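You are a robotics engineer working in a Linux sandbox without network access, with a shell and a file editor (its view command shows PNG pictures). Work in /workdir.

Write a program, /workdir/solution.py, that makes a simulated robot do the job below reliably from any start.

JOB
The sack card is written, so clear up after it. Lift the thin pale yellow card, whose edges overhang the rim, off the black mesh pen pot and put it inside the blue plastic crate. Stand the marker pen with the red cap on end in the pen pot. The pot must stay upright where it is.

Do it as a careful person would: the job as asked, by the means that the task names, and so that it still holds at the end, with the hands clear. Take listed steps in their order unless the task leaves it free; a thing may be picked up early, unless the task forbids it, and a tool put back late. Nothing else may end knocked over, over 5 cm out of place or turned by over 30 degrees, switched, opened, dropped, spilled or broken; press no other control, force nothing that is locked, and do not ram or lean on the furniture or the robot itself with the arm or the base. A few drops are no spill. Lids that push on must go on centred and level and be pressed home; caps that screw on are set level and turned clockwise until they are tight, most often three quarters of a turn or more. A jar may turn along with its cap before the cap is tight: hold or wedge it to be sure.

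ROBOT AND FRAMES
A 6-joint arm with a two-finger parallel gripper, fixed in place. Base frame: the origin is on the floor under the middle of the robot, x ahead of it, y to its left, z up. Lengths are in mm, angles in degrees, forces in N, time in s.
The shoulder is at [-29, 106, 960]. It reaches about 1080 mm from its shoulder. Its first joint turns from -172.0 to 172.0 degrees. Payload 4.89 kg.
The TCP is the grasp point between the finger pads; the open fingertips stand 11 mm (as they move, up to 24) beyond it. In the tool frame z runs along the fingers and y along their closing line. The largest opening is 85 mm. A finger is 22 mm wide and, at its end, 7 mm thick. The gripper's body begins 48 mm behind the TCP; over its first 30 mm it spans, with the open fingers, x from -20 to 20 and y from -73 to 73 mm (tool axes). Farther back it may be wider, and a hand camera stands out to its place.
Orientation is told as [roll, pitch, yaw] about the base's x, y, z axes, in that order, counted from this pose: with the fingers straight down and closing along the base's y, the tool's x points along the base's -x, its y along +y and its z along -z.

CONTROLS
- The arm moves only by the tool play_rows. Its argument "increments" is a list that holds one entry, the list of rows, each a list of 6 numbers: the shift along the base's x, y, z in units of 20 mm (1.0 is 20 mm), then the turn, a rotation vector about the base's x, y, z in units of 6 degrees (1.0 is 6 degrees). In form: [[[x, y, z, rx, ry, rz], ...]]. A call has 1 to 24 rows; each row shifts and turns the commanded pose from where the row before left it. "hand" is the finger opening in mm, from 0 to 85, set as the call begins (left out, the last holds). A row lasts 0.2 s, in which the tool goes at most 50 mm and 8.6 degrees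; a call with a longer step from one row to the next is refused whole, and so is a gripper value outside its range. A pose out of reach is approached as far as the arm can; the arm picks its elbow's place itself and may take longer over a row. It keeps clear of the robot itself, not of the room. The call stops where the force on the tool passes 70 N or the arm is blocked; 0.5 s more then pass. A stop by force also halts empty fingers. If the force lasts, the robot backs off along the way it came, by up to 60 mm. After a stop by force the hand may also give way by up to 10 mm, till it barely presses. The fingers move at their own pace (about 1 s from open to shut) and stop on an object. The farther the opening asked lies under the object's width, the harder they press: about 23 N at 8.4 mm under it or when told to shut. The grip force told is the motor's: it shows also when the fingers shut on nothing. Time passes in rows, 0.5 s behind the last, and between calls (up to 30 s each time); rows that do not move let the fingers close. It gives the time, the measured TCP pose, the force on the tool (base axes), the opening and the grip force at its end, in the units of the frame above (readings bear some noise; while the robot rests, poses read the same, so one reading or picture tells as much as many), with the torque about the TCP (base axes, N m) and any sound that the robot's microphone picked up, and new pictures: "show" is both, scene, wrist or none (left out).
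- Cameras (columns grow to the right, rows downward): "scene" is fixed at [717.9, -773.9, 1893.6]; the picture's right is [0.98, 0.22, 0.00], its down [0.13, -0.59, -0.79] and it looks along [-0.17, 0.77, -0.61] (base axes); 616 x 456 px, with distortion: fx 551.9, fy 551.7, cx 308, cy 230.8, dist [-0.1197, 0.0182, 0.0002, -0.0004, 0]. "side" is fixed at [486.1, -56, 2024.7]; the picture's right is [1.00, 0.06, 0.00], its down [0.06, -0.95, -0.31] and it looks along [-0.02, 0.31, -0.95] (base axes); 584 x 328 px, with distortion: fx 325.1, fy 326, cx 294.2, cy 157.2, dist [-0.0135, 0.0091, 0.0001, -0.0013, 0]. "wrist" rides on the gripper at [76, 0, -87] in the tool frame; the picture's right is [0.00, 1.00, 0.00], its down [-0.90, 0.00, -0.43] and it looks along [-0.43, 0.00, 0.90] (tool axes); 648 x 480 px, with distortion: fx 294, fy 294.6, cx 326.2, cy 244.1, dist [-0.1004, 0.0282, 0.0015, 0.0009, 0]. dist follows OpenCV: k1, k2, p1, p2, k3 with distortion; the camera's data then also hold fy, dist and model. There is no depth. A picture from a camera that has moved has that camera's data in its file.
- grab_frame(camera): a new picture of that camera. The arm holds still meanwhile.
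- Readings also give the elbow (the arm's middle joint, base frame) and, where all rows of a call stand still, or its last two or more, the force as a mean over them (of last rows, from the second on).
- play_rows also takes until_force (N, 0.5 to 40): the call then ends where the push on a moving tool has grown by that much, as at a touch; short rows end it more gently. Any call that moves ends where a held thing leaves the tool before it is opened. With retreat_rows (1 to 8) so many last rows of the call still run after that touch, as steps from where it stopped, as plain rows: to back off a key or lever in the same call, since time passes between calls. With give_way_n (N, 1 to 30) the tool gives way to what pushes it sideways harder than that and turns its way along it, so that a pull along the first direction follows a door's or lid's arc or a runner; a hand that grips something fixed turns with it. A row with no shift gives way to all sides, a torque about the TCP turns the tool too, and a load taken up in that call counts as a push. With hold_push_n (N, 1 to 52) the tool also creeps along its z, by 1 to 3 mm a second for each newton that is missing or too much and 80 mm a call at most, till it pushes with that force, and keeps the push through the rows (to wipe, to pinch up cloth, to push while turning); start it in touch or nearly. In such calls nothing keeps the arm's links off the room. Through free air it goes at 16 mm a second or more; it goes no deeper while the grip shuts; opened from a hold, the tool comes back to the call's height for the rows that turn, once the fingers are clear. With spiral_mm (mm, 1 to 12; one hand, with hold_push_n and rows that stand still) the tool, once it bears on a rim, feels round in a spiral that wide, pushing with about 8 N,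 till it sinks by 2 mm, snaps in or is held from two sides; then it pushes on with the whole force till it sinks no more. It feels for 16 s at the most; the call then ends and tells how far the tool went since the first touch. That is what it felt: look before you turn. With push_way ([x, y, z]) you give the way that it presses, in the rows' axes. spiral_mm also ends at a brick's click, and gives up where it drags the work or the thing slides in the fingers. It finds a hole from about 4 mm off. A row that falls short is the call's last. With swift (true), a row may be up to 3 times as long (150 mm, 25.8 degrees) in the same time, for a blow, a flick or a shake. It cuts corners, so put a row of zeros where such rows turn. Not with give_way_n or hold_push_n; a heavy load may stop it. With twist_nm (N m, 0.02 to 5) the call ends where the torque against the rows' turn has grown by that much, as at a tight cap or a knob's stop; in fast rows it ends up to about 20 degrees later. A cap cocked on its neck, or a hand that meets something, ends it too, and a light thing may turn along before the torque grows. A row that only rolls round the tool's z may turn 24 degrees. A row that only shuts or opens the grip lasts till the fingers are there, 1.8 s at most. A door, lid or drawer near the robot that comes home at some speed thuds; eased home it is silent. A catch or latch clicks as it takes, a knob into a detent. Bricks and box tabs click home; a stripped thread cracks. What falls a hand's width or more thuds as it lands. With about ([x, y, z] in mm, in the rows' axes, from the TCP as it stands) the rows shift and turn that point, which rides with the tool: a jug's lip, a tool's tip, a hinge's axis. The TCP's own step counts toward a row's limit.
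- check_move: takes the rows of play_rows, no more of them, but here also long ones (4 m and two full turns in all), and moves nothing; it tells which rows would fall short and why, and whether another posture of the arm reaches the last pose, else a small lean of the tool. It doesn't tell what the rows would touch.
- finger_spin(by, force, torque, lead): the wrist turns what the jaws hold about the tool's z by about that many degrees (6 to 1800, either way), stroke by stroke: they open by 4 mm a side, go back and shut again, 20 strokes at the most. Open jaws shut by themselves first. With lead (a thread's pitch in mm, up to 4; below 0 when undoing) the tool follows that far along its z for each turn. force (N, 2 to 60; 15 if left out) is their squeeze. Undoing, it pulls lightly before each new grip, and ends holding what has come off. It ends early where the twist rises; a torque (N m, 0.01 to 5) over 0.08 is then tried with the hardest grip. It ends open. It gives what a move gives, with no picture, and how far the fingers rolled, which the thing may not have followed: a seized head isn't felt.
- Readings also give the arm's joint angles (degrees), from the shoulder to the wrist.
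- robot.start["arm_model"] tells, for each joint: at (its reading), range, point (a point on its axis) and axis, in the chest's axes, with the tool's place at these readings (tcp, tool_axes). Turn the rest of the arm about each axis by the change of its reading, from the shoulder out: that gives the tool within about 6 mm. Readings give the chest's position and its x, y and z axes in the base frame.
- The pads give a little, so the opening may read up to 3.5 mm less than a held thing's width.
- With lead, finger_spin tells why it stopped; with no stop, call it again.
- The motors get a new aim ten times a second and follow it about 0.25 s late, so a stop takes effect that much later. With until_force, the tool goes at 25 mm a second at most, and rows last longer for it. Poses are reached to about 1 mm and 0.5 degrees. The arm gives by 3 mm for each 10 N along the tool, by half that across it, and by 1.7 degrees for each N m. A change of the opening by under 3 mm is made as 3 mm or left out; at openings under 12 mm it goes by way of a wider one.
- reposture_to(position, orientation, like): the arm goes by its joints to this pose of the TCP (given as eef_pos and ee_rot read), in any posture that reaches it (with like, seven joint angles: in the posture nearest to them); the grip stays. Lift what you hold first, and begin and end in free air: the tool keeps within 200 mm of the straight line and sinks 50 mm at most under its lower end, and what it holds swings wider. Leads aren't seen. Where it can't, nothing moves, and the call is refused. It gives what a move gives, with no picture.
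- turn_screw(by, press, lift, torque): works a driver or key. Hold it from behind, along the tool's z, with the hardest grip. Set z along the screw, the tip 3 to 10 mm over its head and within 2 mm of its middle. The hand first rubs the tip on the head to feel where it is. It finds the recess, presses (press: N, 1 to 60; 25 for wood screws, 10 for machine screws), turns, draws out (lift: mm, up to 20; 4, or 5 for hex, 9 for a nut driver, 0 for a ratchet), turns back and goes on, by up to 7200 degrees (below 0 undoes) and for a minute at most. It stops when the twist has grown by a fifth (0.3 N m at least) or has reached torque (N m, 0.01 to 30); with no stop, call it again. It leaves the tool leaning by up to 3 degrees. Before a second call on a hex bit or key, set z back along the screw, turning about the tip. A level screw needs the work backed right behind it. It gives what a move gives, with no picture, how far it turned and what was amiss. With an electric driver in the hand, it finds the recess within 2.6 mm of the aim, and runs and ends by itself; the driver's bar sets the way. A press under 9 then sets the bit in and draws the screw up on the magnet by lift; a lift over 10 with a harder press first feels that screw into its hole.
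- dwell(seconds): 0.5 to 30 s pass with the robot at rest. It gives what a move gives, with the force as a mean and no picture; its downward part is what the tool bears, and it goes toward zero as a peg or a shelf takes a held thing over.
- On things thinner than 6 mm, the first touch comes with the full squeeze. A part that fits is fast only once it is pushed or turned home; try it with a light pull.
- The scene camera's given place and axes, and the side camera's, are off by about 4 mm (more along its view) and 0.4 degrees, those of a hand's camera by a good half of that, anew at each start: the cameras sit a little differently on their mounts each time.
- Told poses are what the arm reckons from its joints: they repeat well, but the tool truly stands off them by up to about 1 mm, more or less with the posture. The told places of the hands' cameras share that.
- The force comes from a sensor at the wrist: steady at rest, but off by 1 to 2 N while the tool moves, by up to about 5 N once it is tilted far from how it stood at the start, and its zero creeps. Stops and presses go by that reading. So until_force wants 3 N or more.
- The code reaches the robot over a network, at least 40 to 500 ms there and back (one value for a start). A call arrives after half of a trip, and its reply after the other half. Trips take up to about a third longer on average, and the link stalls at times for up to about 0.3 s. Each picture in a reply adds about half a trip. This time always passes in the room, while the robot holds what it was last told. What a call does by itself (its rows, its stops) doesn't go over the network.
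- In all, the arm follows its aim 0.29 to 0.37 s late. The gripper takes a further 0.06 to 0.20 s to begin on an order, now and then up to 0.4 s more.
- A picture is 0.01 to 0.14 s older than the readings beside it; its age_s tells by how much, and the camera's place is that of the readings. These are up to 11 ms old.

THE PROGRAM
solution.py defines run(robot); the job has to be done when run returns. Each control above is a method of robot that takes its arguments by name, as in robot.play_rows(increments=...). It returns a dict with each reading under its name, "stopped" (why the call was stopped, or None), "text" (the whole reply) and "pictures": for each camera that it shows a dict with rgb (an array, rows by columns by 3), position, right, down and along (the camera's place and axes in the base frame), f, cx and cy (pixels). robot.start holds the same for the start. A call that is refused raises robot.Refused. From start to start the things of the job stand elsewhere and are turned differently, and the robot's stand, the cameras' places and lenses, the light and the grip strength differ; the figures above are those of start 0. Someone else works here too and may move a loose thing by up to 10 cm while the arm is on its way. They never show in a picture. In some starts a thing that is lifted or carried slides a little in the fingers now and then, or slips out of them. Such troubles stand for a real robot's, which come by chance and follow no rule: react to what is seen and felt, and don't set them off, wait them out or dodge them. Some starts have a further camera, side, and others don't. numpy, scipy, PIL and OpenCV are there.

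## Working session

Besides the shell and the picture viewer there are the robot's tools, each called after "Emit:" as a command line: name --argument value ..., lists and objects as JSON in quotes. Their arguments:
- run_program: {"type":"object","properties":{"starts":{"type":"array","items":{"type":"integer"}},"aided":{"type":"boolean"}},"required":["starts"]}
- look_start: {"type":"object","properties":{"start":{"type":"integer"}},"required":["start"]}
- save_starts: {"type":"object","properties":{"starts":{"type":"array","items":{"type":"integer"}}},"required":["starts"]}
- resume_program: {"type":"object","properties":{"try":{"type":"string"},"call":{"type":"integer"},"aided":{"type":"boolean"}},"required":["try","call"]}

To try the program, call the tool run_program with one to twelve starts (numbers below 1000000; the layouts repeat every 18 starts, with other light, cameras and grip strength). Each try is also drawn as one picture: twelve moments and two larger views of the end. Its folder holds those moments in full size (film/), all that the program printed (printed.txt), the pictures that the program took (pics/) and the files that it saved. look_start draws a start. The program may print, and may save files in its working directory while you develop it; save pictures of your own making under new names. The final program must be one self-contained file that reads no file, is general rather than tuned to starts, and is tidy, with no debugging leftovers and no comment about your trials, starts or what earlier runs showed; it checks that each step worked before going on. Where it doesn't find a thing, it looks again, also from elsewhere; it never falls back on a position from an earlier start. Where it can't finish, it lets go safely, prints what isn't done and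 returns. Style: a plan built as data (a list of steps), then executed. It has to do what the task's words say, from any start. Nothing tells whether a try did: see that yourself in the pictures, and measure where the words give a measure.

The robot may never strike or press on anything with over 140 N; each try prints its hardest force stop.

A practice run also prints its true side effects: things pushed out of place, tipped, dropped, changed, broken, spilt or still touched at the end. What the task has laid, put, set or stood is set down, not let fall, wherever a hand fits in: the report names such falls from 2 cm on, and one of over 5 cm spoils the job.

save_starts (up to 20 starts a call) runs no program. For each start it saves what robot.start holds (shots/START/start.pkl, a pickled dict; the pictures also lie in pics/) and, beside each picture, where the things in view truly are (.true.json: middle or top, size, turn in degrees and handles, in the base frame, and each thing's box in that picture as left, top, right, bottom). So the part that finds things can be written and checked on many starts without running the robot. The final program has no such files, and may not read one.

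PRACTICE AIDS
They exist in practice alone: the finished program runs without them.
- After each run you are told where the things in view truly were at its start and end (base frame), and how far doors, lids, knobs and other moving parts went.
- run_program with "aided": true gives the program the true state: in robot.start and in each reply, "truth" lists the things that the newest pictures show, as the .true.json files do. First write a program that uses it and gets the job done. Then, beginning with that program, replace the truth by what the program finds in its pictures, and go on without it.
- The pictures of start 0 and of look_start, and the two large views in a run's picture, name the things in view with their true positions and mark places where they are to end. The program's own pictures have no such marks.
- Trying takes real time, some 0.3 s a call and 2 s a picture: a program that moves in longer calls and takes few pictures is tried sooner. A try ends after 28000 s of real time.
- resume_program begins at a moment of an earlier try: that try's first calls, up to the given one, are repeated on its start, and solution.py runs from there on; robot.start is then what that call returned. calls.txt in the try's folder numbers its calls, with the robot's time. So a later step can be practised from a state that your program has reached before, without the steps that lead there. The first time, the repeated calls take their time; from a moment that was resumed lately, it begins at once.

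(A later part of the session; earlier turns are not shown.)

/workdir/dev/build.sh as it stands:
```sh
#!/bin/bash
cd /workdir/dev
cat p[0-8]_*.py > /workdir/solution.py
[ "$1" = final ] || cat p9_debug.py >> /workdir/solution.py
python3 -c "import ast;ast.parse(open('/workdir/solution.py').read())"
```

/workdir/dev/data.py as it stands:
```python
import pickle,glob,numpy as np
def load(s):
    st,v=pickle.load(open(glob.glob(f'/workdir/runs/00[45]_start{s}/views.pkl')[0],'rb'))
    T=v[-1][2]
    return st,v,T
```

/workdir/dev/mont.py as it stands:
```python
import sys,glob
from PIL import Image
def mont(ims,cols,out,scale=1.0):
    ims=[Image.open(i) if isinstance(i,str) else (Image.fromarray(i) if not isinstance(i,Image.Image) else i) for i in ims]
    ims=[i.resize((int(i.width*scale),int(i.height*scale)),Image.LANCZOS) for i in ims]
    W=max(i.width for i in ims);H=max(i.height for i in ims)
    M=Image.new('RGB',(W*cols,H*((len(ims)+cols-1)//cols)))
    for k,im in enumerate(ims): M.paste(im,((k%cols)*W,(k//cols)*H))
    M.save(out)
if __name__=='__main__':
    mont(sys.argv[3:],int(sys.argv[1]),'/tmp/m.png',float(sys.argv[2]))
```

```bash
cd /workdir/dev; cat p5_move.py p6_job.py p9_debug.py
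```

```text
# ---------------------------------------------------------------- moving

TOUCH_FORCE, GUARD_FORCE, DRAW_FORCE = 4.0, 7.0, 5.0  # N


class Mover:
    """Plays paths on the robot and keeps its latest readings."""

    ROW_MM, ROW_DEGREES, MOST_ROWS, EASING_ROWS = 20.0, 6.0, 23, 2
    BRISK, STEADY, GENTLE, CREEP = 40.0, 20.0, 6.0, 1.6  # paces, in mm a row

    def __init__(self, robot):
        self.robot, self.reply = robot, robot.start
        self.aim = self.axes  # the tool's turn, which straight legs keep
        self.way_out = []  # positions that lead back to free air

    @property
    def position(self):
        return np.array(self.reply["eef_pos"], float)

    @property
    def axes(self):
        return Rotation.from_euler("xyz", self.reply["ee_rot"], degrees=True).as_matrix() @ TOOL_DOWN

    @property
    def joints(self):
        return np.array(self.reply["joint angles"], float)[Arm.JOINTS]

    @property
    def opening(self):
        return float(self.reply["gripper_width"])

    @property
    def dropped(self):
        return "left the tool" in (self.reply["stopped"] or "")

    def play(self, rows, **options):
        """Returns why the call was stopped, or None."""
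        self.reply = self.robot.play_rows(increments=[np.round(rows, 5).tolist()], **options)
        return self.reply["stopped"]

    def follow(self, positions, axes, pace, **options):
        """Go through these poses, easing in and out of each call; returns why it was stopped, or None."""
        positions, axes = np.concatenate([[self.position], positions]), np.concatenate([[self.axes], axes])
        along = np.r_[0, np.cumsum(leg_lengths(positions, axes) + 1e-6)]
        calls = int(np.ceil(along[-1] / (pace * (self.MOST_ROWS - self.EASING_ROWS))))
        speeds = np.convolve(np.ones(int(np.ceil(along[-1] / (pace * calls)))), np.ones(self.EASING_ROWS + 1))
        for call in range(calls):
            marks = np.minimum((call + np.cumsum(speeds) / speeds.sum()) / calls, 1) * along[-1]
            points = np.stack([np.interp(marks, along, column) for column in positions.T], 1)
            turns = Rotation.concatenate([Rotation.from_matrix(self.axes), Slerp(along, Rotation.from_matrix(axes))(marks)])
            rows = np.c_[np.diff(points, axis=0, prepend=[self.position]) / self.ROW_MM,
                         (turns[1:] * turns[:-1].inv()).as_rotvec(degrees=True) / self.ROW_DEGREES]
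            stopped = self.play(np.r_[rows, np.zeros((1, 6))], **options)
            if stopped:
                self.aim = axes[-1] if len(axes) == 2 else self.axes
                return stopped
        self.aim = axes[-1]
        return None

    def go(self, positions, axes, pace, **options):
        """Follow a path to its end."""
        stopped = self.follow(positions, axes, pace, **options)
        if stopped:
            raise Setback(stopped)
        if np.linalg.norm(self.position - positions[-1]) > 6:
            raise Setback("the arm fell short of its aim")

    def approach(self, position):
        """A straight leg into a tight place, which ends at a light knock and can be backed out of."""
        self.way_out.insert(0, self.position)
        self.go([position], [self.aim], self.STEADY, until_force=GUARD_FORCE)

    def feel(self, position, pace=CREEP):
        """Go straight on until something is touched; returns whether it was."""
        touched = self.follow([position], [self.aim], pace, until_force=TOUCH_FORCE)
        if self.dropped:
            raise Setback(touched)
        return bool(touched)

    def set_down(self, position, beyond=0.0):
        """Come down on a position, or to that far beyond it, unless something is touched first."""
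        up = (self.position - position) / np.linalg.norm(self.position - position)
        self.approach(position + 14 * up)
        return self.feel(position - beyond * up)

    def leave(self, positions, pace=STEADY):
        """Straight legs out into free air."""
        self.way_out = list(positions)
        while self.way_out:
            self.go(self.way_out[:1], [self.aim], pace)
            self.way_out.pop(0)

    def grip(self, opening):
        self.play(np.zeros((5, 6)), hand=float(opening))

    def picture(self, camera):
        return self.robot.grab_frame(camera=camera)["pictures"][camera]


# ---------------------------------------------------------------- the steps

CARD_GOAL, MARKER_GOAL = "put the card inside the crate", "stand the marker in the pot"
SURVEY_EYES = [np.array([430.0, y, 1470.0]) for y in (260, 130, 0, -130)]
MOST_STROKES = 14


def best(ways, purpose):
    if not ways:
        raise Setback(f"there is no room to {purpose}")
    return ways[0]


class Job:
    def __init__(self, robot):
        self.mover, self.arm, self.room = Mover(robot), Arm(robot.start), Room.unseen()
        self.fixed_cameras = [name for name in robot.start["pictures"] if name != "wrist"]
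        self.mount = np.zeros(6)  # the hand camera's mounting error
        self.bench = self.wood = None  # the bench's measured height, and its colour
        self.overview = []  # the fixed cameras' views at the last survey
        self.doubted = set()  # the things that these cameras have already shown as moved
        self.load = self.taken_by = None  # what is held, and the way and the opening that it was taken with
        self.card_handled = False
        self.done = set()

    @property
    def planner(self):
        return Planner(self.arm, self.room, self.mover.joints)

    # ---- getting about

    def travel(self, position, axes, opening=None):
        """Go round the obstacles to a pose. An empty hand takes an opening on the way."""
        options = {} if self.load or opening is None else {"hand": opening}
        widest = max(self.mover.opening, options.get("hand", 0))
        path = self.planner.route(self.arm.joints(position, axes), widest, self.load)
        if path is None:
            raise Setback("there is no free path")
        self.mover.go(*self.arm.pose(path[1:]), Mover.BRISK, **options)

    def draw(self, way):
        """Draw the fingertips over something; returns how far they went."""
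        mover, (above, on, drawn, _) = self.mover, way.stops
        self.travel(above, way.axes, 0.0)
        if not mover.set_down(on, beyond=12):
            raise Setback("the fingertips touched nothing")
        start = mover.position
        mover.follow([start + drawn - on], [way.axes], Mover.GENTLE, hold_push_n=DRAW_FORCE, push_way=[0, 0, -1])
        shift = (mover.position - start) * [1, 1, 0]
        mover.leave([above + shift])
        return shift

    def recover(self):
        """Back out of a step that failed, and put what is still held back where it was taken."""
        mover = self.mover
        if mover.dropped:
            self.load = None
        mover.leave(mover.way_out)
        if self.load:
            way, opening = self.taken_by
            *way_in, at, lifted = way.stops
            self.travel(lifted, way.axes)
            mover.set_down(at)
            mover.grip(opening)
            self.load = None
            mover.leave(way_in[::-1])

    # ---- looking

    def view(self):
        view = View(self.mover.picture("wrist")).remounted(self.mount)
        return view if self.wood is None else view.classify(self.wood)

    def look_at(self, target, distance, turned=0, lean=0):
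        """A view of a point, from the robot's side of it or turned round it."""
        bearing = azimuth(target - self.arm.base) + turned
        way = best(self.planner.viewpoints(target, distance, bearing, lean), "look")
        self.travel(way.stops[0], way.axes, WIDE_OPEN)
        return self.view()

    def fixed_views(self):
        """The fixed cameras' views, each with the bench's colour as that camera shows it."""
        bare = plane_grid(self.room.bench, CELL)
        clear = (self.room.elbow_room(bare) > 30) & (np.abs(bare[..., 0] - self.room.front - 200) < 180)
        views = []
        for name in self.fixed_cameras:
            view = View(self.mover.picture(name), on_hand=False)
            tint, seen = view.sample(view.tint, bare)
            views.append(view.classify(np.median(tint[seen & clear], axis=0) if (seen & clear).any() else self.wood))
        return views

    def search(self, name, kind, views, heights, near=None):
        """Find a thing at one of these heights over the bench, looking from other places if need be."""
        def groups():
            yield views
            yield from ([view] for view in views + self.fixed_views())
            for y, ahead in itertools.product((250, 0, 500, -250, 750), (130, 380)):
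                spot = np.array([self.room.front + ahead, y, self.room.bench])
                if self.planner.viewpoints(spot, 480, azimuth(spot - self.arm.base), 10):
                    yield [self.look_at(spot, 480, lean=10)]

        for group in groups():
            for height in heights:
                place = find(kind, group, self.room.bench + height, near)
                if place is not None:
                    return place
        raise Setback(f"the {name} was not found")

    def measure(self, name, kind, place, middle=0.0):
        """A thing's place from a close view; `middle` is how far its middle lies along it."""
        for turned in (0, 70, -70):
            found = find(kind, [self.look_at(place[:3] + middle * heading(place[3]), 290, turned)], place[2], place)
            if found is not None:
                return found
        raise Setback(f"the {name} is not where it was seen")

    def watch(self, name, kind, place):
        """Ask the fixed cameras whether a thing that the hand camera can't see now has been moved."""
        if name not in self.doubted and any(has_moved(kind, place, *pair) for pair in zip(self.overview, self.fixed_views())):
            self.doubted.add(name)
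            raise Setback(f"the {name} has been moved")

    def survey(self):
        """Map the bench anew and find the crate; returns the views."""
        if self.load:
            raise Setback("the hand is not free")
        axes, views = tool_axes(0, 85, 180), []
        for eye in SURVEY_EYES:
            self.travel(eye - axes @ CAMERA, axes, WIDE_OPEN)
            views.append(self.view())
        bench, front, self.wood, heights = survey_bench(views)
        views = [view.classify(self.wood) for view in views]
        self.room = room = Room(self.bench or bench, front, heights).changed(pot=self.room.pot)
        self.overview = self.fixed_views()
        room.crate = self.search("crate", CRATE, views, [0])
        closer = find(CRATE, views + [self.look_at(room.crate[:3] + CRATE_HEIGHT * UP, 480, lean=20)], room.bench)
        room.crate = room.crate if closer is None else closer
        room.marker = find(MARKER, views, room.bench + MARKER_RADIUS)
        return views

    def settle(self):
        self.room.settle(min(SURVEY_EYES, key=lambda eye: abs(eye[1] - self.room.pot[1])))

    def card_in_crate(self):
        crate = self.room.crate
        return any(card_area(self.look_at(crate[:3], 520, turned), crate) > 1200 for turned in (0, 70, -70))

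    def marker_in_pot(self):
        mouth = self.room.pot[:3] + POT_HEIGHT * UP
        return red_over([self.look_at(mouth, 330, turned, 30) for turned in (45, -45)], self.room.pot) > 0.6

    # ---- the card

    def find_card(self):
        if self.card_handled and self.card_in_crate():
            self.done.add(CARD_GOAL)
            return
        views = self.survey()
        room = self.room
        room.card = self.search("card", CARD, views, [POT_HEIGHT, 0])
        if not room.card_on_pot:
            room.pot = self.search("pot", POT, views, [0], room.pot)
        elif room.pot is None or not self.card_handled:
            room.pot = room.card - np.r_[POT_HEIGHT * UP, 0]
        self.settle()

    def measure_card(self):
        """The first time, views from all round also give the hand camera's error and the bench's height."""
        room, views, places = self.room, [], []
        if self.card_handled or not room.card_on_pot:
            room.card = self.measure("card", CARD, room.card)
            return
        for turned, lean in ((70, 20), (-70, 20), (0, 0)):
            views.append(self.look_at(room.card[:3], 260, turned, lean))
            place = find(CARD, views[-1:], room.card[2], room.card, free_height=True)
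            if place is None or level_distance(place, room.card) > 18:
                raise Setback("the card is not where it was seen")
            place[3] = room.card[3] + (place[3] - room.card[3] + 90) % 180 - 90
            places.append(refine(CARD, views[-1:], place, (1.5, 1.0), free_height=True)[0])
        error, room.card = calibrate(views, places)
        self.mount = self.mount + error
        room.pot = room.card - np.r_[POT_HEIGHT * UP, 0]
        self.bench = room.bench = room.crate[2] = room.pot[2]

    def free_card(self):
        """A card that lies flat on the bench is drawn to the edge until it overhangs."""
        room = self.room
        for _ in range(MOST_STROKES):
            if room.card_on_pot or self.planner.card_grips():
                return
            shift = self.draw(best(self.planner.card_strokes(), "draw the card to the bench's edge"))
            room.card = self.measure("card", CARD, room.card + np.r_[shift, 0])
        raise Setback("the card does not follow the fingers")

    def take_card(self):
        room, mover = self.room, self.mover
        way = best(self.planner.card_grips(), "pinch the card")
        above, before, around, at, lifted = way.stops
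        self.travel(above, way.axes, CARD_OPENING)
        if not stays(CARD, self.view(), room.card, 8):
            raise Setback("the card has been moved")
        for stop in (before, around, at):
            mover.approach(stop)
        mover.grip(0)
        place, room.card, self.card_handled = room.card, None, True
        self.load, self.taken_by = held_card(place, mover.position, mover.axes), (way, CARD_OPENING)
        mover.leave([lifted])
        if stays(CARD, self.view(), place, 30):
            self.load, room.card = None, place
            raise Setback("the card did not come along")

    def lay_card(self):
        mover = self.mover
        way = best(self.planner.layings(self.load), "lay the card down")
        above, down, low, free, clear = way.stops
        self.travel(above, way.axes)
        self.watch("crate", CRATE, self.room.crate)
        mover.set_down(down)
        mover.grip(CARD_OPENING)
        self.load = None
        mover.feel(low, Mover.GENTLE)
        mover.leave([free + mover.position - low, clear])

    def check_card(self):
        if not self.card_in_crate():
            raise Setback("the card is not seen in the crate")
        self.done.add(CARD_GOAL)

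    # ---- the marker

    def find_marker(self):
        if self.room.pot is None or self.room.card_on_pot:
            raise Setback("the pot is not free")
        views = self.survey()
        room = self.room
        room.pot = self.search("pot", POT, views, [0], room.pot)
        if room.marker is None:
            if self.marker_in_pot():
                self.done.add(MARKER_GOAL)
                return
            room.marker = self.search("marker", MARKER, views, [MARKER_RADIUS, CRATE_FLOOR + MARKER_RADIUS])
        self.settle()

    def free_marker(self):
        """A marker whose cap lies too near other things is drawn into the open."""
        room = self.room
        for _ in range(MOST_STROKES):
            room.marker = self.measure("marker", MARKER, room.marker, MARKER_STATIONS.mean())
            if self.planner.marker_grips():
                return
            room.marker[:3] += self.draw(best(self.planner.marker_strokes(), "get at the marker"))
        raise Setback("the marker does not follow the fingers")

    def take_marker(self):
        room, mover = self.room, self.mover
        way = best(self.planner.marker_grips(), "grip the marker")
        above, at, lifted = way.stops
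        self.travel(above, way.axes, MARKER_OPENING)
        if not stays(MARKER, self.view(), room.marker, 5):
            raise Setback("the marker has been moved")
        if mover.set_down(at):
            mover.feel(mover.position + 3 * UP)
        if not stays(MARKER, self.view(), room.marker, 8):
            raise Setback("the marker is not between the fingers")
        mover.grip(0)
        if abs(mover.opening - 2 * MARKER_RADIUS) > 6:
            mover.grip(MARKER_OPENING)
            raise Setback("the fingers did not shut on the marker")
        self.load, self.taken_by = held_marker(room.marker, mover.position, mover.axes), (way, MARKER_OPENING)
        room.marker = None
        mover.leave([lifted])

    def stand_marker(self):
        mover = self.mover
        way = best(self.planner.standings(self.load), "stand the marker in the pot")
        above, down, *way_out = way.stops
        self.travel(above, way.axes)
        self.watch("pot", POT, self.room.pot)
        if mover.opening < MARKER_RADIUS:
            self.load = None
            raise Setback("the marker is no longer held")
        mover.set_down(down, beyond=10)
        mover.grip(MARKER_OPENING)
        self.load = None
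        mover.leave(way_out, 2 * Mover.GENTLE)

    def check_marker(self):
        if not self.marker_in_pot():
            raise Setback("the marker is not seen in the pot")
        self.done.add(MARKER_GOAL)


# ---------------------------------------------------------------- the plan

@dataclass(frozen=True)
class Step:
    goal: str
    name: str
    action: Callable


PLAN = [
    Step(CARD_GOAL, "find the card", Job.find_card),
    Step(CARD_GOAL, "measure the card", Job.measure_card),
    Step(CARD_GOAL, "make sure that the card overhangs", Job.free_card),
    Step(CARD_GOAL, "pinch the card and lift it", Job.take_card),
    Step(CARD_GOAL, "lay the card down", Job.lay_card),
    Step(CARD_GOAL, "check the card", Job.check_card),
    Step(MARKER_GOAL, "find the marker", Job.find_marker),
    Step(MARKER_GOAL, "make sure that the cap can be reached", Job.free_marker),
    Step(MARKER_GOAL, "grip the marker and lift it", Job.take_marker),
    Step(MARKER_GOAL, "stand the marker on the pot's floor", Job.stand_marker),
    Step(MARKER_GOAL, "check the marker", Job.check_marker),
]
MOST_SETBACKS = 7  # for each goal


def attempt(robot, job, name, action):
    """Returns whether the action worked."""
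    try:
        action(job)
    except (Setback, robot.Refused) as setback:
        print(f"{name}: {setback}")
        return False
    return True


def run(robot):
    """Execute the plan. After a setback the hand gets clear, and that goal's steps begin again with a new look."""
    job, goals = Job(robot), [step.goal for step in PLAN]
    index, setbacks = 0, Counter()
    while index < len(PLAN):
        step = PLAN[index]
        if step.goal in job.done or setbacks[step.goal] >= MOST_SETBACKS or attempt(robot, job, step.name, step.action):
            index += 1
            continue
        setbacks[step.goal] += 1
        any(attempt(robot, job, "get clear", Job.recover) for _ in range(3))
        index = goals.index(step.goal)
    for goal in dict.fromkeys(goals):
        print(f"{'Done' if goal in job.done else 'NOT done'}: {goal}")


# ---- development log (not part of the final program)
import pickle as _pk, sys as _sys, time as _time
np.set_printoptions(precision=1, suppress=True, linewidth=220)
_LOG=open('log.txt','w'); _T={}; _PICS=[]
def _log(*a): print(*a,file=_LOG,flush=True)
def _who(): 
    f=_sys._getframe(1); n=[]
    while f:
        if isinstance(f.f_locals.get('self'),Job): n.append(f'{f.f_code.co_name}:{f.f_lineno}')
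        f=f.f_back
    return '/'.join(n[::-1][:2])
def _truth(r):
    for t in r.get('truth') or []:
        if 'size' not in t: continue
        t=dict(t,name=t['name']+(str(round(t['centre'][1]/100)) if 'roll' in t['name'] else ''));o=_T.get(t['name']); v=np.r_[t['centre'],t.get('yaw') or 0,t.get('tilt') or 0]
        if o is None or np.abs(o-v).max()>0.9:
            if o is not None or t['name'] in('sack card','pen pot','marker pen','plastic crate'): _log('      TRUTH',t['name'],v)
            _T[t['name']]=v
_play=Mover.play
def _p(self,rows,**k):
    if not _T: _truth(self.robot.start)
    s=_play(self,rows,**k); r=self.reply
    _log(f"{r['clock']:6.1f}",_who(),len(rows),k,self.position,'w',r['gripper_width'],'F',r['ft_force'],'g',r['gripper_force'],(s or '')[:90], [l for l in r['text'].split('\n') if 'sound' in l or 'hear' in l] or '')
    _truth(r)
    for t in r.get('truth') or []:
        if t['name'] in('sack card','marker pen') and r['gripper_force']>10 and 'size' in t:
            c=(np.array(t['centre'])-self.position)@self.axes
            if np.linalg.norm(c)<130: _log('      HELD',t['name'],c)
    return s
Mover.play=_p
def _pic(self,camera):
    r=self.robot.grab_frame(camera=camera); _truth(r)
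    _PICS.append((_who(),camera,r['pictures'][camera],dict(_T),self.position,self.axes,self.opening)); _log('      pic',len(_PICS)-1,camera,_who())
    return r['pictures'][camera]
Mover.picture=_pic
_find=find
def find(kind,views,*a,**k):
    t=_time.process_time(); p=_find(kind,views,*a,**k)
    n={id(CARD):'card',id(MARKER):'marker',id(POT):'pot',id(CRATE):'crate'}.get(id(kind))
    extra=''
    if p is not None:
        extra='score %.2f'%upright_match(kind.pattern(kind.gaps[1]),views)(p[None])[0]
        if n=='marker': extra+=' mid %s'%(p[:3]+44.5*heading(p[3]))
    _log('      find',n,len(views),p,extra,'%.1fs'%(_time.process_time()-t)); return p
_cal=calibrate
def calibrate(v,p):
    e,q=_cal(v,p); _log('      calibrate',np.array(p).round(1).tolist(),np.round(e,2).tolist(),q); return e,q
_best=best
def best(ways,lack,*a):
    w=_best(ways,lack,*a); z=w.axes[:,2]
    _log('      way',lack,len(ways),'cost %.1f az %d dip %d'%(w.cost,azimuth(z),np.degrees(np.arcsin(min(1,-z[2]))))); return w
def _wrap(name):
    f=globals()[name]
    def g(*a):
        r=f(*a); x=''
        if name=='stays':
            fit,sc=refine(a[0],[a[1]],a[2],a[0].gaps[:2]); x='score %.2f off %.1f'%(sc,level_distance(fit,a[2]))
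        _log('      CHECK',name,r,x); return r
    globals()[name]=g
for _n in('stays','has_moved','card_area','red_over'): _wrap(_n)
_print=print
def print(*a,**k):
    _print(*a,**k)
    if 'file' not in k: _log('!!!!!!',*a)
_run=run
def run(robot):
    try: _run(robot)
    finally: _pk.dump((robot.start,_PICS),open('pics.pkl','wb'))
```

```bash
cd /workdir/dev; ./build.sh; cat t_plan.py; cat lg.sh; cat lib.py; ls /workdir /workdir/*/ | head -80; nproc
```

```text
from lib import *
from data import load
import os
np.set_printoptions(precision=0,suppress=True,linewidth=200)
M=pickle.load(open('maps.pkl','rb'))
def setup(s):
    st,v,T=load(s);b,front,h=M[s];room=Room(880.,front,h-b+880)
    pl=lambda n,z:np.r_[T[n]['centre'][:2],z,T[n]['yaw']]
    room.crate=pl('plastic crate',880);room.pot=pl('pen pot',880);room.card=pl('sack card',978)
    m=pl('marker pen',889);m[:3]+=44.5*heading(m[3]);m[3]+=180;room.marker=m
    room.settle(np.array([430,np.clip(room.pot[1],-130,260),1470.]))
    return Planner(Arm(st),room,np.array([10,10,80,88,90,-10.])),room,st
def desc(P,w,op,load=None,touch=()):
    z=w.axes[:,2];q=P.arm.joints(w.stops,np.broadcast_to(w.axes,(len(w.stops),3,3)))
    return 'c%.1f az%d dip%d g%d s%d'%(w.cost,azimuth(z),np.degrees(np.arcsin(min(1,-z[2]))),P.gap(q,op,load,touch).min(),P.arm.slack(q).min())
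def rt(P,w,op,load=None):
    path=P.route(P.arm.joints(w.stops[0],w.axes),op,load)
    if path is None: return 'NOROUTE'
    p,a=P.arm.pose(path);L=leg_lengths(p,a);c=p+a@(load.balls[:,:3].mean(0) if load else np.zeros(3))
    return '(len%d out%d z%d g%d)'%(L.sum(),(L*(P.room.crate_distance(c[1:])>-40)).sum(),c[:,2].max(),P.gap(path,op,load).min())
if __name__=='__main__':
 for s in range(18,36):
    P,room,st=setup(s);t0=time.time();o=[s-18]
    W=P.card_grips();o+=['PINCH']
    if W:
        w=W[0];h=held_card(room.card,w.stops[3],w.axes);Q=P.supposing(w,card=None);L=Q.layings(h)
        o+=[desc(P,w,44,None,('card','pot')),rt(P,w,85),'LAY',len(L),desc(Q,L[0],44,h,('bench','crate floor')),'slope%d'%np.degrees(np.arccos(abs(L[0].axes[2,1]))),rt(Q,L[0],0,h)]
    room.card=None
    G=P.marker_grips();o+=['\n    GRIP']
    if G:
        w=G[0];h=held_marker(room.marker,w.stops[1],w.axes);Q=P.supposing(w,marker=None);S=Q.standings(h)
        o+=[desc(P,w,34,None,('bench','marker')),'STAND',len(S),desc(Q,S[0],34,h,('pot','bench')),rt(Q,S[0],20,h)]
    else:
        S=P.marker_strokes();o+=['STROKE',len(S)]+([desc(P,S[0],0,None,('bench','marker')),S[0].stops[2]-S[0].stops[1]] if S else [])
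    print(*o,round(time.time()-t0,1))
#!/bin/bash
# lg.sh RUN FROM [MAXLINES]
F='label roll|pic |cardboard box (b|r|l)|spray|sponge|tape|^ *$'
sed -n "/$2/,\$p" /workdir/runs/$1/log.txt | grep -vE "$F" | grep -vE "survey:|find (crate|pot|marker) [45]|way to look" | sed -E "s/'//g; s/ +/ /g; s/; the commanded.*//; s/\/travel:[0-9]+//; s/stopped in //; s/the force on the tool changed.*/touch/; s/\{\} //; s/TRUTH/T/; s/ [0-9.]+s$//" | cut -c1-140 | head -${3:-60}
import glob,pickle,time,sys
exec(''.join(open(f).read() for f in sorted(glob.glob('/workdir/dev/p[0-8]_*.py'))))
np.set_printoptions(precision=2,suppress=True,linewidth=200)
from show import pics
from mont import mont
def wood_of(P):
    v=View(P[2][2]);f,ok=v.sample(v.tint,plane_grid(880,5,(470,-100),(690,300)));return np.median(f[ok],0)
/workdir:
dev
pics
runs
shots
solution.py
start0

/workdir/dev/:
build.sh
data.py
exp1.py
exp2.py
exp3.py
held.py
kin0.py
lg.sh
lib.py
maps.pkl
mont.py
mot0.py
old
p0_head.py
p1_vision.py
p2_map.py
p3_arm.py
p4_plan.py
p5_move.py
p6_job.py
p9_debug.py
show.py
t_col.py
t_hand.py
t_map.py
t_map2.py
t_plan.py
t_pot.py
t_rt.py
t_stand.py
t_stereo.py
t_vis.py
v_cam.py

/workdir/pics/:

/workdir/runs/:
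002_start5
003_start2
004_start18
004_start19
004_start20
004_start21
004_start22
004_start23
004_start24
004_start25
004_start26
005_start27
005_start28
005_start29
005_start30
005_start31
005_start32
005_start33
005_start34
005_start35
006_start0
007_start0
007_start1
007_start2
007_start4
008_start10
008_start11
008_start12
008_start13
008_start14
008_start5
008_start6
008_start7
008_start8
2
```

Emit:
run_program --starts '[0,5,13]' --aided true

```text
start 0: the program ran to its end; ended at 238 s after 91 calls; force stops 0; side effects: none; picture: runs/010_start0/film.png
truly, at the start (base frame, mm): sack card middle [538.0, 237.0, 978.0], turned 67.0 degrees; plastic crate middle [649.0, 490.0, 965.0], turned -180.0 degrees; marker pen middle [507.0, -21.0, 889.0], turned 121.0 degrees; pen pot middle [538.0, 237.0, 929.0], turned 67.0 degrees
truly, at the end (base frame, mm): sack card middle [711.0, 422.0, 892.0], turned 10.0 degrees; plastic crate middle [649.0, 490.0, 965.0], turned -180.0 degrees; marker pen middle [535.0, 239.0, 951.0], turned 99.0 degrees; pen pot middle [538.0, 237.0, 929.0], turned 67.0 degrees; cardboard box front flap middle [742.0, 100.0, 1087.0], turned to 6.0 degrees (shut -90.0, open 60.0); cardboard box left flap middle [828.0, 217.0, 1083.0], turned to 7.0 degrees (shut -90.0, open 60.0)
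truly, parts that move: cardboard box front flap turns from -90 (shut) to 60 (open) degrees: 6 at the start, 6 to 6 on the way, 6 at the end; cardboard box left flap turns from -90 (shut) to 60 (open) degrees: 7 at the start, 7 to 7 on the way, 7 at the end; cardboard box right flap turns from -90 (shut) to 60 (open) degrees: 5 at the start, 5 to 5 on the way, 5 at the end; cardboard box back flap turns from -90 (shut) to 60 (open) degrees: 4 at the start, 4 to 4 on the way, 4 at the end; left supplies bench drawer slides from 0 (shut) to 385 (open) mm: 0 at the start, 0 to 0 on the way, 0 at the end; spray bottle trigger turns from 0 (shut) to 20 (open) degrees: -0 at the start, -0 to -0 on the way, -0 at the end
grip the marker and lift it: the marker is not between the fingers
Done: put the card inside the crate
Done: stand the marker in the pot

start 5: the program ran to its end; ended at 188 s after 72 calls; force stops 0; side effects: none; picture: runs/010_start5/film.png
truly, at the start (base frame, mm): sack card middle [626.0, 191.0, 978.0], turned -119.0 degrees; plastic crate middle [529.0, 566.0, 965.0], turned 71.0 degrees; marker pen middle [511.0, 218.0, 889.0], turned -86.0 degrees; pen pot middle [626.0, 191.0, 929.0], turned -119.0 degrees; cardboard box front flap middle [692.0, 150.0, 1087.0], turned to 6.0 degrees (shut -90.0, open 60.0); cardboard box left flap middle [778.0, 267.0, 1083.0], turned to 7.0 degrees (shut -90.0, open 60.0)
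truly, at the end (base frame, mm): sack card middle [553.0, 532.0, 892.0], turned -101.0 degrees; plastic crate middle [529.0, 566.0, 965.0], turned 71.0 degrees; marker pen middle [626.0, 191.0, 951.0], turned -8.0 degrees; pen pot middle [626.0, 191.0, 929.0], turned -119.0 degrees; cardboard box front flap middle [692.0, 150.0, 1087.0], turned to 5.8 degrees (shut -90.0, open 60.0); cardboard box left flap middle [778.0, 267.0, 1083.0], turned to 7.0 degrees (shut -90.0, open 60.0); cardboard box right flap middle [778.0, 34.0, 1083.0], turned to 5.0 degrees (shut -90.0, open 60.0); cardboard box back flap middle [863.0, 150.0, 1088.0], turned to 4.0 degrees (shut -90.0, open 60.0); cardboard box middle [778.0, 150.0, 961.0], turned -90.0 degrees; label roll middle [573.0, -100.0, 932.0], turned 0.0 degrees
truly, parts that move: cardboard box front flap turns from -90 (shut) to 60 (open) degrees: 6 at the start, 5.8 to 6 on the way, 5.8 at the end; cardboard box left flap turns from -90 (shut) to 60 (open) degrees: 7 at the start, 7 to 7 on the way, 7 at the end; cardboard box right flap turns from -90 (shut) to 60 (open) degrees: 5 at the start, 5 to 5 on the way, 5 at the end; cardboard box back flap turns from -90 (shut) to 60 (open) degrees: 4 at the start, 4 to 4 on the way, 4 at the end; spray bottle trigger turns from 0 (shut) to 20 (open) degrees: -0 at the start, -0 to -0 on the way, -0 at the end; left supplies bench drawer slides from 0 (shut) to 385 (open) mm: 0 at the start, 0 to 0 on the way, 0 at the end; right supplies bench drawer slides from 0 (shut) to 385 (open) mm: 0 at the start, 0 to 0 on the way, 0 at the end
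Done: put the card inside the crate
Done: stand the marker in the pot

start 13: the program ran to its end; ended at 271 s after 121 calls; force stops 0; side effects: none; picture: runs/010_start13/film.png
truly, at the start (base frame, mm): sack card middle [618.0, 133.0, 978.0], turned 91.0 degrees; plastic crate middle [610.0, 652.0, 965.0], turned 117.0 degrees; marker pen middle [507.0, 275.0, 889.0], turned -6.0 degrees; pen pot middle [618.0, 133.0, 929.0], turned 91.0 degrees
truly, at the end (base frame, mm): sack card middle [650.0, 626.0, 892.0], turned -175.0 degrees; plastic crate middle [610.0, 652.0, 965.0], turned 117.0 degrees; marker pen middle [612.0, 133.0, 951.0], turned 11.0 degrees; pen pot middle [618.0, 133.0, 929.0], turned 91.0 degrees; cardboard box front flap middle [692.0, 150.0, 1087.0], turned to 6.0 degrees (shut -90.0, open 60.0); cardboard box left flap middle [778.0, 267.0, 1083.0], turned to 7.0 degrees (shut -90.0, open 60.0); cardboard box right flap middle [778.0, 34.0, 1083.0], turned to 5.0 degrees (shut -90.0, open 60.0); cardboard box back flap middle [863.0, 150.0, 1088.0], turned to 4.0 degrees (shut -90.0, open 60.0); label roll middle [498.0, -60.0, 932.0], turned 0.0 degrees; cardboard box middle [778.0, 150.0, 961.0], turned -90.0 degrees; label roll middle [548.0, -170.0, 932.0], turned 0.0 degrees
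truly, parts that move: cardboard box front flap turns from -90 (shut) to 60 (open) degrees: 6 at the start, 6 to 6 on the way, 6 at the end; cardboard box left flap turns from -90 (shut) to 60 (open) degrees: 7 at the start, 7 to 7 on the way, 7 at the end; cardboard box right flap turns from -90 (shut) to 60 (open) degrees: 5 at the start, 5 to 5 on the way, 5 at the end; cardboard box back flap turns from -90 (shut) to 60 (open) degrees: 4 at the start, 4 to 4 on the way, 4 at the end; spray bottle trigger turns from 0 (shut) to 20 (open) degrees: -0 at the start, -0 to -0 on the way, -0 at the end
grip the marker and lift it: the marker is not between the fingers
stand the marker on the pot's floor: stopped in row 8: the held thing left the tool; the commanded pose is now the measured one
Done: put the card inside the crate
Done: stand the marker in the pot
```

```bash
cd /workdir/dev; ls ../runs | tail -5; ./lg.sh 010_start0 "" 140
```

```text
008_start9
009_start0
010_start0
010_start13
010_start5sed: -e expression #1, char 0: no previous regular expression
```

```bash
cd /workdir/dev; ./lg.sh 010_start0 "." 170
```

```text
 T sack card [538. 237. 978. 67. 0.]
 T plastic crate [ 649. 490. 965. -180. 0.]
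 T marker pen [507. -21. 889. 121. 0.]
 T pen pot [538. 237. 929. 67. 0.]
 way look 30 cost 0.3 az 40 dip 69
 find card 4 [534.2 236.6 978. 66.4] score 0.98
 way look 234 cost 0.4 az 96 dip 69
 28.0 measure_card:1262/look_at:1166 12 {hand: 85.0} [ 538. 201.5 1143.7] w 85.3 F [0.8, -0.6, 0.0] g 0.0 
 find card 1 [538.4 234.8 981.4 67.1] score 1.00
 way look 234 cost 0.7 az -43 dip 69
 32.5 measure_card:1262/look_at:1166 14 {hand: 85.0} [ 435.5 272.1 1251.4] w 85.3 F [0.2, -2.2, -0.2] g 0.1 
 36.4 measure_card:1262/look_at:1166 14 {hand: 85.0} [ 508.7 260.8 1143.7] w 85.3 F [-0.7, 0.2, 0.1] g 0.1 
 find card 1 [536.6 239.1 976.9 66.5] score 1.00
 way look 233 cost 0.4 az 26 dip 90
 40.9 measure_card:1262/look_at:1166 14 {hand: 85.0} [ 556.3 246.5 1146.2] w 85.3 F [-1.1, 0.1, -0.3] g 0.0 
 find card 1 [535.5 236.6 978.5 66.6] score 1.00
 calibrate [[538.2, 236.3, 978.7, 66.8], [536.3, 239.3, 977.6, 66.3], [536.1, 237.4, 978.2, 66.8]] [0.18, 1.25, 0.94, 0.06, -0.02, 0.01] [53
 way pinch the card 16 cost 10.6 az -5 dip 18
 56.9 take_card:1287 17 {hand: 44.0} [ 422.2 206.9 1083.7] w 43.9 F [-1.2, -3.2, 0.3] g 0.0 
 CHECK stays True score 0.83 off 1.4
 62.3 take_card:1291 8 {until_force: 7.0} [422.8 206.3 994.1] w 43.9 F [-0.7, -2.6, -0.1] g 0.1 
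 65.7 take_card:1291 6 {until_force: 7.0} [476.8 200.7 994. ] w 43.9 F [-0.7, -2.4, -0.2] g 0.0 
 67.7 take_card:1291 4 {until_force: 7.0} [ 478. 200.1 1011.4] w 44.3 F [-0.5, -3.1, -1.1] g 0.0 
 T sack card [538. 237. 982. 67. 5.]
 70.3 take_card:1292 5 {hand: 0.0} [ 478. 200.1 1011.5] w 0.4 F [-0.6, -2.8, -0.8] g 14.8 
 T sack card [544. 237. 991. 69. 18.]
 HELD sack card [-43.3 0.3 65.3]
 73.0 take_card:1295 8 [ 477.9 200.5 1102.3] w 0.4 F [-1.0, -2.6, -0.8] g 14.9 
 T sack card [ 544. 238. 1082. 69. 18.]
 HELD sack card [-44. 0.1 65.2]
 CHECK stays False score 0.06 off 13.4
 way lay the card down 260 cost 6.4 az -53 dip 59
 78.9 lay_card:1304 19 [ 654. 433.2 1165.7] w 0.4 F [-1.6, 0.1, 0.4] g 15.0 
 T sack card [ 715. 413. 1121. 1. 65.]
 HELD sack card [-43.7 0.9 64.9]
 find crate 1 [650.4 511.9 880.4 179.4] score 0.41
 find crate 1 [650.6 511.6 880.4 -0.5] score 0.44
 CHECK has_moved False 
 find crate 1 [645.9 484.9 880.4 -0.5] score 0.59
 find crate 1 [642.6 497.9 880.4 0.1] score 0.32
 CHECK has_moved False 
 89.1 lay_card:1306 13 {until_force: 7.0} [654.7 432.8 979.8] w 0.4 F [-0.4, -0.1, -0.1] g 15.0 
 T sack card [716. 413. 936. 1. 65.]
 HELD sack card [-43.6 0.4 64.6]
 91.8 lay_card:1306 12 {until_force: 4.0} [654.6 434. 972.3] w 0.4 F [-0.8, 0.6, 1.0] g 15.9 row 9: touch
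 T sack card [715. 413. 928. 1. 64.]
 HELD sack card [-43.2 -0. 64.7]
 94.4 lay_card:1307 5 {hand: 44.0} [654.6 433.9 972.3] w 43.9 F [-1.2, 0.1, -0.8] g 0.0 
 T sack card [711. 422. 892. 10. 0.]
 97.9 lay_card:1309 11 {until_force: 4.0} [654.7 457.1 931.4] w 43.9 F [-1.2, 0.1, -0.6] g 0.0 
 100.0 lay_card:1310 5 [655.1 476.9 930.8] w 43.9 F [-0.7, 0.5, 0.0] g 0.2 
 103.8 lay_card:1310 14 [ 654.3 477.2 1132.4] w 43.9 F [-0.9, 0.0, 0.3] g 0.0 
 way look 56 cost 0.9 az 39 dip 80
 107.0 check_card:1313/card_in_crate:1234 11 {hand: 85.0} [ 565.4 420.5 1291.6] w 85.3 F [0.3, -0.7, -0.8] g 0.1 
 CHECK card_area 3933.0 
 way look 30 cost 0.3 az 40 dip 69
 way look 238 cost 0.3 az -2 dip 90
 135.7 free_marker:1336/measure:1200 17 {hand: 85.0} [ 522.2 -22.3 1086.3] w 85.3 F [-0.3, 0.0, 0.1] g 0.1 
 find marker 1 [483.7 18.1 889.4 299.9] score 1.00 mid [505.9 -20.5 889.4]
 way grip the marker 1 cost 1.8 az -60 dip 69
 142.0 take_marker:1346 22 {hand: 34.0} [ 477.2 29.3 1019.3] w 33.8 F [-0.5, 0.0, -0.6] g 0.0 
 CHECK stays True score 1.00 off 1.4
 147.7 take_marker:1349 8 {until_force: 7.0} [477. 29.1 923.3] w 33.8 F [-0.9, 0.0, 0.3] g 0.1 
 T marker pen [566. 21. 889. 110. 0.]
 151.3 take_marker:1349 12 {until_force: 4.0} [476.8 29.2 908.6] w 33.8 F [-1.0, 0.7, 0.5] g 0.1 
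 CHECK stays False score 0.00 off 0.0
!!!!!! grip the marker and lift it: the marker is not between the fingers
 154.7 recover:1146 9 [ 476.8 29.2 1019.1] w 33.8 F [-1.2, 0.2, -0.6] g 0.0 
 way look 30 cost 0.3 az 40 dip 69
 way look 231 cost 0.3 az 2 dip 90
 184.8 free_marker:1336/measure:1200 16 {hand: 85.0} [ 580.5 21.2 1086.8] w 85.3 F [-0.1, 0.5, -0.5] g 0.0 
 find marker 1 [549.6 63.9 889.4 288.9] score 1.00 mid [564. 21.8 889.4]
 way grip the marker 1 cost 1.8 az -71 dip 69
 190.5 take_marker:1346 20 {hand: 34.0} [ 545.9 76.9 1018.7] w 33.5 F [-0.8, 0.2, -0.5] g 0.0 
 CHECK stays True score 1.00 off 1.8
 196.2 take_marker:1349 8 {until_force: 7.0} [545.3 76.3 924. ] w 33.5 F [-1.4, 0.8, -0.2] g 0.0 
 199.8 take_marker:1349 13 {until_force: 4.0} [544.8 76.4 908.5] w 33.5 F [-1.1, 0.9, -0.3] g 0.1 
 CHECK stays True score 1.00 off 2.5
 202.9 take_marker:1353 5 {hand: 0.0} [544.9 76.4 908.6] w 20.2 F [-1.0, 0.7, -0.3] g 23.1 
 T marker pen [565. 21. 889. 109. 0.]
 HELD marker pen [48.5 -1.1 38.8]
 205.7 take_marker:1359 9 [ 544.9 76.1 1018.9] w 20.2 F [-0.8, 0.2, -1.0] g 23.0 
 T marker pen [565. 21. 999. 109. 1.]
 HELD marker pen [48.4 -1.3 38.6]
 way stand the marker in the pot 74 cost 1.3 az 96 dip 20
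 210.7 stand_marker:1365 19 [ 538.3 216.8 1136.2] w 20.2 F [0.8, -4.0, -1.4] g 22.8 
 T marker pen [ 536. 237. 1077. 174. 90.]
 HELD marker pen [48.3 0.4 39.8]
 T marker pen [ 536. 237. 1077. 172. 90.]
 T marker pen [ 536. 237. 1077. 171. 90.]
 find pot 1 [538.7 246.4 880.4 0. ] score 0.48
 find pot 1 [539.2 247.6 880.4 0. ] score 0.41
 CHECK has_moved False 
 find pot 1 [536.9 236.4 880.4 0. ] score 0.28
 find pot 1 None
 CHECK has_moved False 
 217.6 stand_marker:1370 9 {until_force: 7.0} [ 537.6 217.6 1023. ] w 20.2 F [0.9, -3.3, -1.1] g 23.0 
 T marker pen [536. 238. 963. 175. 90.]
 HELD marker pen [49.1 -0.2 40.1]
 220.8 stand_marker:1370 19 {until_force: 4.0} [ 537.8 217.5 1010.9] w 20.2 F [1.6, -3.9, 0.1] g 23.5 row 12: touch
 T marker pen [535. 238. 952. -81. 90.]
 HELD marker pen [48.3 0.5 39.6]
 223.3 stand_marker:1371 5 {hand: 34.0} [ 537.7 217.5 1010.9] w 33.8 F [1.6, -4.1, -0.6] g 0.1 
 T marker pen [535. 239. 951. 99. 90.]
 226.4 stand_marker:1373 10 [ 543. 170.9 1070.8] w 33.8 F [0.9, -3.5, -1.8] g 0.0 
 229.0 stand_marker:1373 8 [ 541.7 170.9 1121.3] w 33.8 F [0.9, -3.4, -0.9] g 0.2 
 way look 206 cost 0.3 az 71 dip 59
 232.3 check_marker:1376/marker_in_pot:1238 11 {hand: 85.0} [ 500.9 132.6 1188.2] w 85.3 F [0.8, -1.9, -0.3] g 0.0 
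 way look 205 cost 0.6 az -18 dip 59
 237.4 check_marker:1376/marker_in_pot:1238 17 {hand: 85.0} [ 431.7 271.3 1188.3] w 85.3 F [-1.0, -0.8, -0.1] g 0.0 
 CHECK red_over 1.0 
!!!!!! Done: put the card inside the crate
!!!!!! Done: stand the marker in the pot
```

```bash
cd /workdir/dev; grep -hE "CHECK|!!!" ../runs/010_start*/log.txt; cat show.py
```

```text
      CHECK stays True score 0.83 off 1.4
      CHECK stays False score 0.06 off 13.4
      CHECK has_moved False 
      CHECK has_moved False 
      CHECK card_area 3933.0 
      CHECK stays True score 1.00 off 1.4
      CHECK stays False score 0.00 off 0.0
!!!!!! grip the marker and lift it: the marker is not between the fingers
      CHECK stays True score 1.00 off 1.8
      CHECK stays True score 1.00 off 2.5
      CHECK has_moved False 
      CHECK has_moved False 
      CHECK red_over 1.0 
!!!!!! Done: put the card inside the crate
!!!!!! Done: stand the marker in the pot
      CHECK stays True score 1.00 off 0.0
      CHECK stays False score 0.00 off 5.1
      CHECK has_moved False 
      CHECK has_moved False 
      CHECK card_area 3465.0 
      CHECK stays True score 1.00 off 0.0
      CHECK stays False score 0.00 off 2.6
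!!!!!! grip the marker and lift it: the marker is not between the fingers
      CHECK stays True score 1.00 off 0.0
      CHECK stays True score 0.88 off 1.5
!!!!!! stand the marker on the pot's floor: stopped in row 8: the held thing left the tool; the commanded pose is now the measured one
      CHECK stays True score 0.95 off 1.7
      CHECK stays True score 0.72 off 6.0
      CHECK has_moved False 
      CHECK has_moved False 
      CHECK red_over 1.0 
!!!!!! Done: put the card inside the crate
!!!!!! Done: stand the marker in the pot
      CHECK stays True score 1.00 off 2.0
      CHECK stays False score 0.03 off 5.1
      CHECK has_moved False 
      CHECK has_moved False 
      CHECK card_area 3879.0 
      CHECK stays True score 1.00 off 1.5
      CHECK stays True score 1.00 off 0.0
      CHECK has_moved False 
      CHECK has_moved False 
      CHECK red_over 1.0 
!!!!!! Done: put the card inside the crate
!!!!!! Done: stand the marker in the pot
import sys,pickle,glob
from mont import mont
def pics(run): return pickle.load(open(glob.glob(f'/workdir/runs/{run}*/pics.pkl')[-1],'rb'))
if __name__=='__main__':
    out=[]
    for a in sys.argv[3:]:
        run,idx=a.split(':');st,P=pics(run)
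        out+=[P[int(i)][2]['rgb'] for i in idx.split(',')]
    mont(out,int(sys.argv[1]),'/tmp/m.png',float(sys.argv[2]))
```

```bash
cd /workdir/dev; ./lg.sh 010_start13 "card_area" 130 | grep -v "way look"
```

```text
 CHECK card_area 3465.0 
 129.6 free_marker:1336/measure:1200 13 {hand: 85.0} [ 520.1 284. 1087.1] w 85.1 F [0.6, -0.4, 0.5] g 0.0 
 find marker 1 [550.2 270.6 889.7 173.4] score 1.00 mid [506. 275.7 889.7]
 way grip the marker 2 cost 5.1 az 173 dip 80
 132.6 take_marker:1346 9 {hand: 34.0} [ 559.6 269.7 1018. ] w 34.0 F [0.6, 0.3, 0.3] g 0.0 
 CHECK stays True score 1.00 off 0.0
 137.5 take_marker:1349 8 {until_force: 7.0} [559.8 269.4 922.6] w 34.0 F [0.5, 0.0, 0.4] g 0.0 
 T marker pen [513. 354. 890. 14. 108.]
 140.7 take_marker:1349 12 {until_force: 4.0} [559.9 269.5 909. ] w 34.0 F [0.6, 1.0, 0.8] g 0.1 
 CHECK stays False score 0.00 off 2.6
!!!!!! grip the marker and lift it: the marker is not between the fingers
 143.4 recover:1146 9 [ 559.3 269.4 1017.8] w 34.0 F [0.2, 0.2, 0.3] g 0.1 
 166.9 free_marker:1336/measure:1200 12 {hand: 85.0} [ 524.7 364. 1087. ] w 84.7 F [0.2, 0.3, 0.0] g 0.1 
 find marker 1 [555. 365. 889.7 195.2] score 1.00 mid [512.1 353.3 889.7]
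 way get at the marker 6 cost 2.9 az 0 dip 90
 169.6 free_marker:1339/draw:1132 7 {hand: 0.0} [473.7 342.6 992.5] w 0.0 F [0.6, 0.3, 0.1] g 23.9 
 HELD marker pen [-29.7 -28.5 102.4]
 172.7 free_marker:1339/draw:1133 6 {until_force: 7.0} [473.8 342.6 937.3] w 0.0 F [0.6, 0.2, 0.4] g 24.5 
 HELD marker pen [-29.6 -28.3 47.2]
 176.2 free_marker:1339/draw:1133 20 {until_force: 4.0} [473.9 342.7 920.8] w 0.0 F [0.6, 0.0, 0.9] g 24.2 row 14: touch
 HELD marker pen [-29. -28.3 31.1]
 179.0 free_marker:1339/draw:1136 10 {hold_push_n: 5.0, push_way: [0, 0, -1]} [435.9 332.1 920.6] w 0.0 F [3.4, 0.6, 5.2] g 19.7 
 T marker pen [496. 350. 890. 14. 108.]
 HELD marker pen [-45.3 -43.1 30.9]
 181.1 free_marker:1339/draw:1138 7 [434.7 332.5 991.4] w 0.0 F [0.2, 0.0, -0.2] g 24.3 
 HELD marker pen [-46.4 -44.8 100.9]
 183.3 free_marker:1336/measure:1200 7 {hand: 85.0} [ 488. 354.1 1087. ] w 85.1 F [0.7, 0.3, -0.1] g 0.1 
 find marker 1 [537.1 360.4 889.7 194.9] score 1.00 mid [494.1 348.9 889.7]
 way grip the marker 2 cost 11.7 az 111 dip 81
 185.6 take_marker:1346 6 {hand: 34.0} [ 543.8 359.3 1018.7] w 34.0 F [0.3, 0.3, 0.2] g 0.2 
 CHECK stays True score 1.00 off 0.0
 190.5 take_marker:1349 8 {until_force: 7.0} [544.2 359.5 923.4] w 33.7 F [0.0, 0.1, 0.7] g 0.1 
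 193.7 take_marker:1349 12 {until_force: 4.0} [544. 359.7 909.5] w 34.0 F [0.4, 0.2, 0.4] g 0.0 
 CHECK stays True score 0.88 off 1.5
 196.2 take_marker:1353 5 {hand: 0.0} [544.1 359.8 909.5] w 18.1 F [0.2, 0.1, 0.5] g 29.7 
 T marker pen [498. 344. 890. 22. 103.]
 HELD marker pen [48.7 -0. 19.7]
 198.7 take_marker:1359 9 [ 543.7 358.8 1018.7] w 17.8 F [0.5, 0.2, 0.2] g 30.1 
 T marker pen [498. 344. 998. 21. 101.]
 HELD marker pen [48. 0.4 20.9]
 way stand the marker in the pot 28 cost 5.8 az -18 dip 15
 200.9 stand_marker:1365 18 [ 484.4 324. 1110. ] w 0.0 F [-0.6, -0.3, -0.5] g 24.3 row 8: the held thing left the tool
 T marker pen [ 535. 334. 888. -147. 36.]
!!!!!! stand the marker on the pots floor: row 8: the held thing left the tool
 224.3 free_marker:1336/measure:1200 12 {hand: 85.0} [ 548.1 341.5 1087.1] w 84.7 F [0.5, 0.5, 0.4] g 0.0 
 find marker 1 [497.2 309. 889.7 32.8] score 0.99 mid [534.6 333.1 889.7]
 way grip the marker 2 cost 3.5 az 32 dip 69
 226.8 take_marker:1346 7 {hand: 34.0} [ 486. 301.8 1019.8] w 34.0 F [0.5, 0.2, -0.3] g 0.1 
 CHECK stays True score 0.95 off 1.7
 231.8 take_marker:1349 8 {until_force: 7.0} [486.4 301.9 923.4] w 34.0 F [0.5, -0.2, 0.1] g 0.1 
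 235.0 take_marker:1349 12 {until_force: 4.0} [486.2 301.7 908.8] w 34.0 F [0.1, 0.2, -0.6] g 0.1 
 CHECK stays True score 0.72 off 6.0
 237.5 take_marker:1353 5 {hand: 0.0} [486.3 302.1 909.8] w 18.9 F [0.2, 0.5, 2.6] g 29.7 
 T marker pen [ 533. 335. 888. -145. 43.]
 HELD marker pen [-46. 2.1 40.2]
 240.0 take_marker:1359 9 [ 486.2 301.9 1018.6] w 18.9 F [-0.2, 0.0, -1.3] g 29.7 
 T marker pen [ 533. 335. 997. -145. 43.]
 HELD marker pen [-46.5 2.6 39.8]
 way stand the marker in the pot 65 cost 2.2 az -36 dip 20
 245.7 stand_marker:1365 24 [ 600.6 143.9 1136.3] w 18.1 F [0.2, -0.2, -0.7] g 29.5 
 T marker pen [ 616. 131. 1078. -26. 87.]
 HELD marker pen [-47.9 1.4 38.9]
 find pot 1 [619.9 151.6 880.7 0. ] score 0.36
 find pot 1 [620.4 150.7 880.7 0. ] score 0.37
 CHECK has_moved False 
 find pot 1 [616.2 131.3 880.7 0. ] score 0.26
 find pot 1 [615.9 131.2 880.7 0. ] score 0.27
 CHECK has_moved False 
 251.5 stand_marker:1370 9 {until_force: 7.0} [ 600.2 144. 1022.8] w 18.1 F [0.0, -0.2, -1.0] g 29.8 
 T marker pen [615. 132. 964. -31. 87.]
 HELD marker pen [-48.3 1.2 38.5]
 254.6 stand_marker:1370 19 {until_force: 4.0} [ 599.8 144. 1010.2] w 18.1 F [0.4, -0.2, -0.2] g 30.0 row 13: touch
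 T marker pen [615. 131. 952. -28. 87.]
 HELD marker pen [-47.9 1.7 38.6]
 256.8 stand_marker:1371 5 {hand: 34.0} [ 599.7 144. 1010.2] w 34.4 F [-0.2, -0.3, -0.6] g 0.1 
 T marker pen [611. 133. 952. 30. 90.]
 259.5 stand_marker:1373 10 [ 562.9 171.4 1070.9] w 34.4 F [0.1, 0.0, -1.9] g 0.1 
 T marker pen [612. 133. 951. 11. 90.]
 261.8 stand_marker:1373 8 [ 562.6 170.8 1120.4] w 34.4 F [0.4, 0.1, -1.4] g 0.1 
 267.0 check_marker:1376/marker_in_pot:1238 22 {hand: 85.0} [ 558.6 39. 1188.7] w 85.1 F [-0.5, 0.9, 0.0] g 0.1 
 271.3 check_marker:1376/marker_in_pot:1238 17 {hand: 85.0} [ 523.5 190.6 1189.4] w 85.1 F [0.5, -0.3, -0.8] g 0.1 
 CHECK red_over 1.0 
!!!!!! Done: put the card inside the crate
!!!!!! Done: stand the marker in the pot
```

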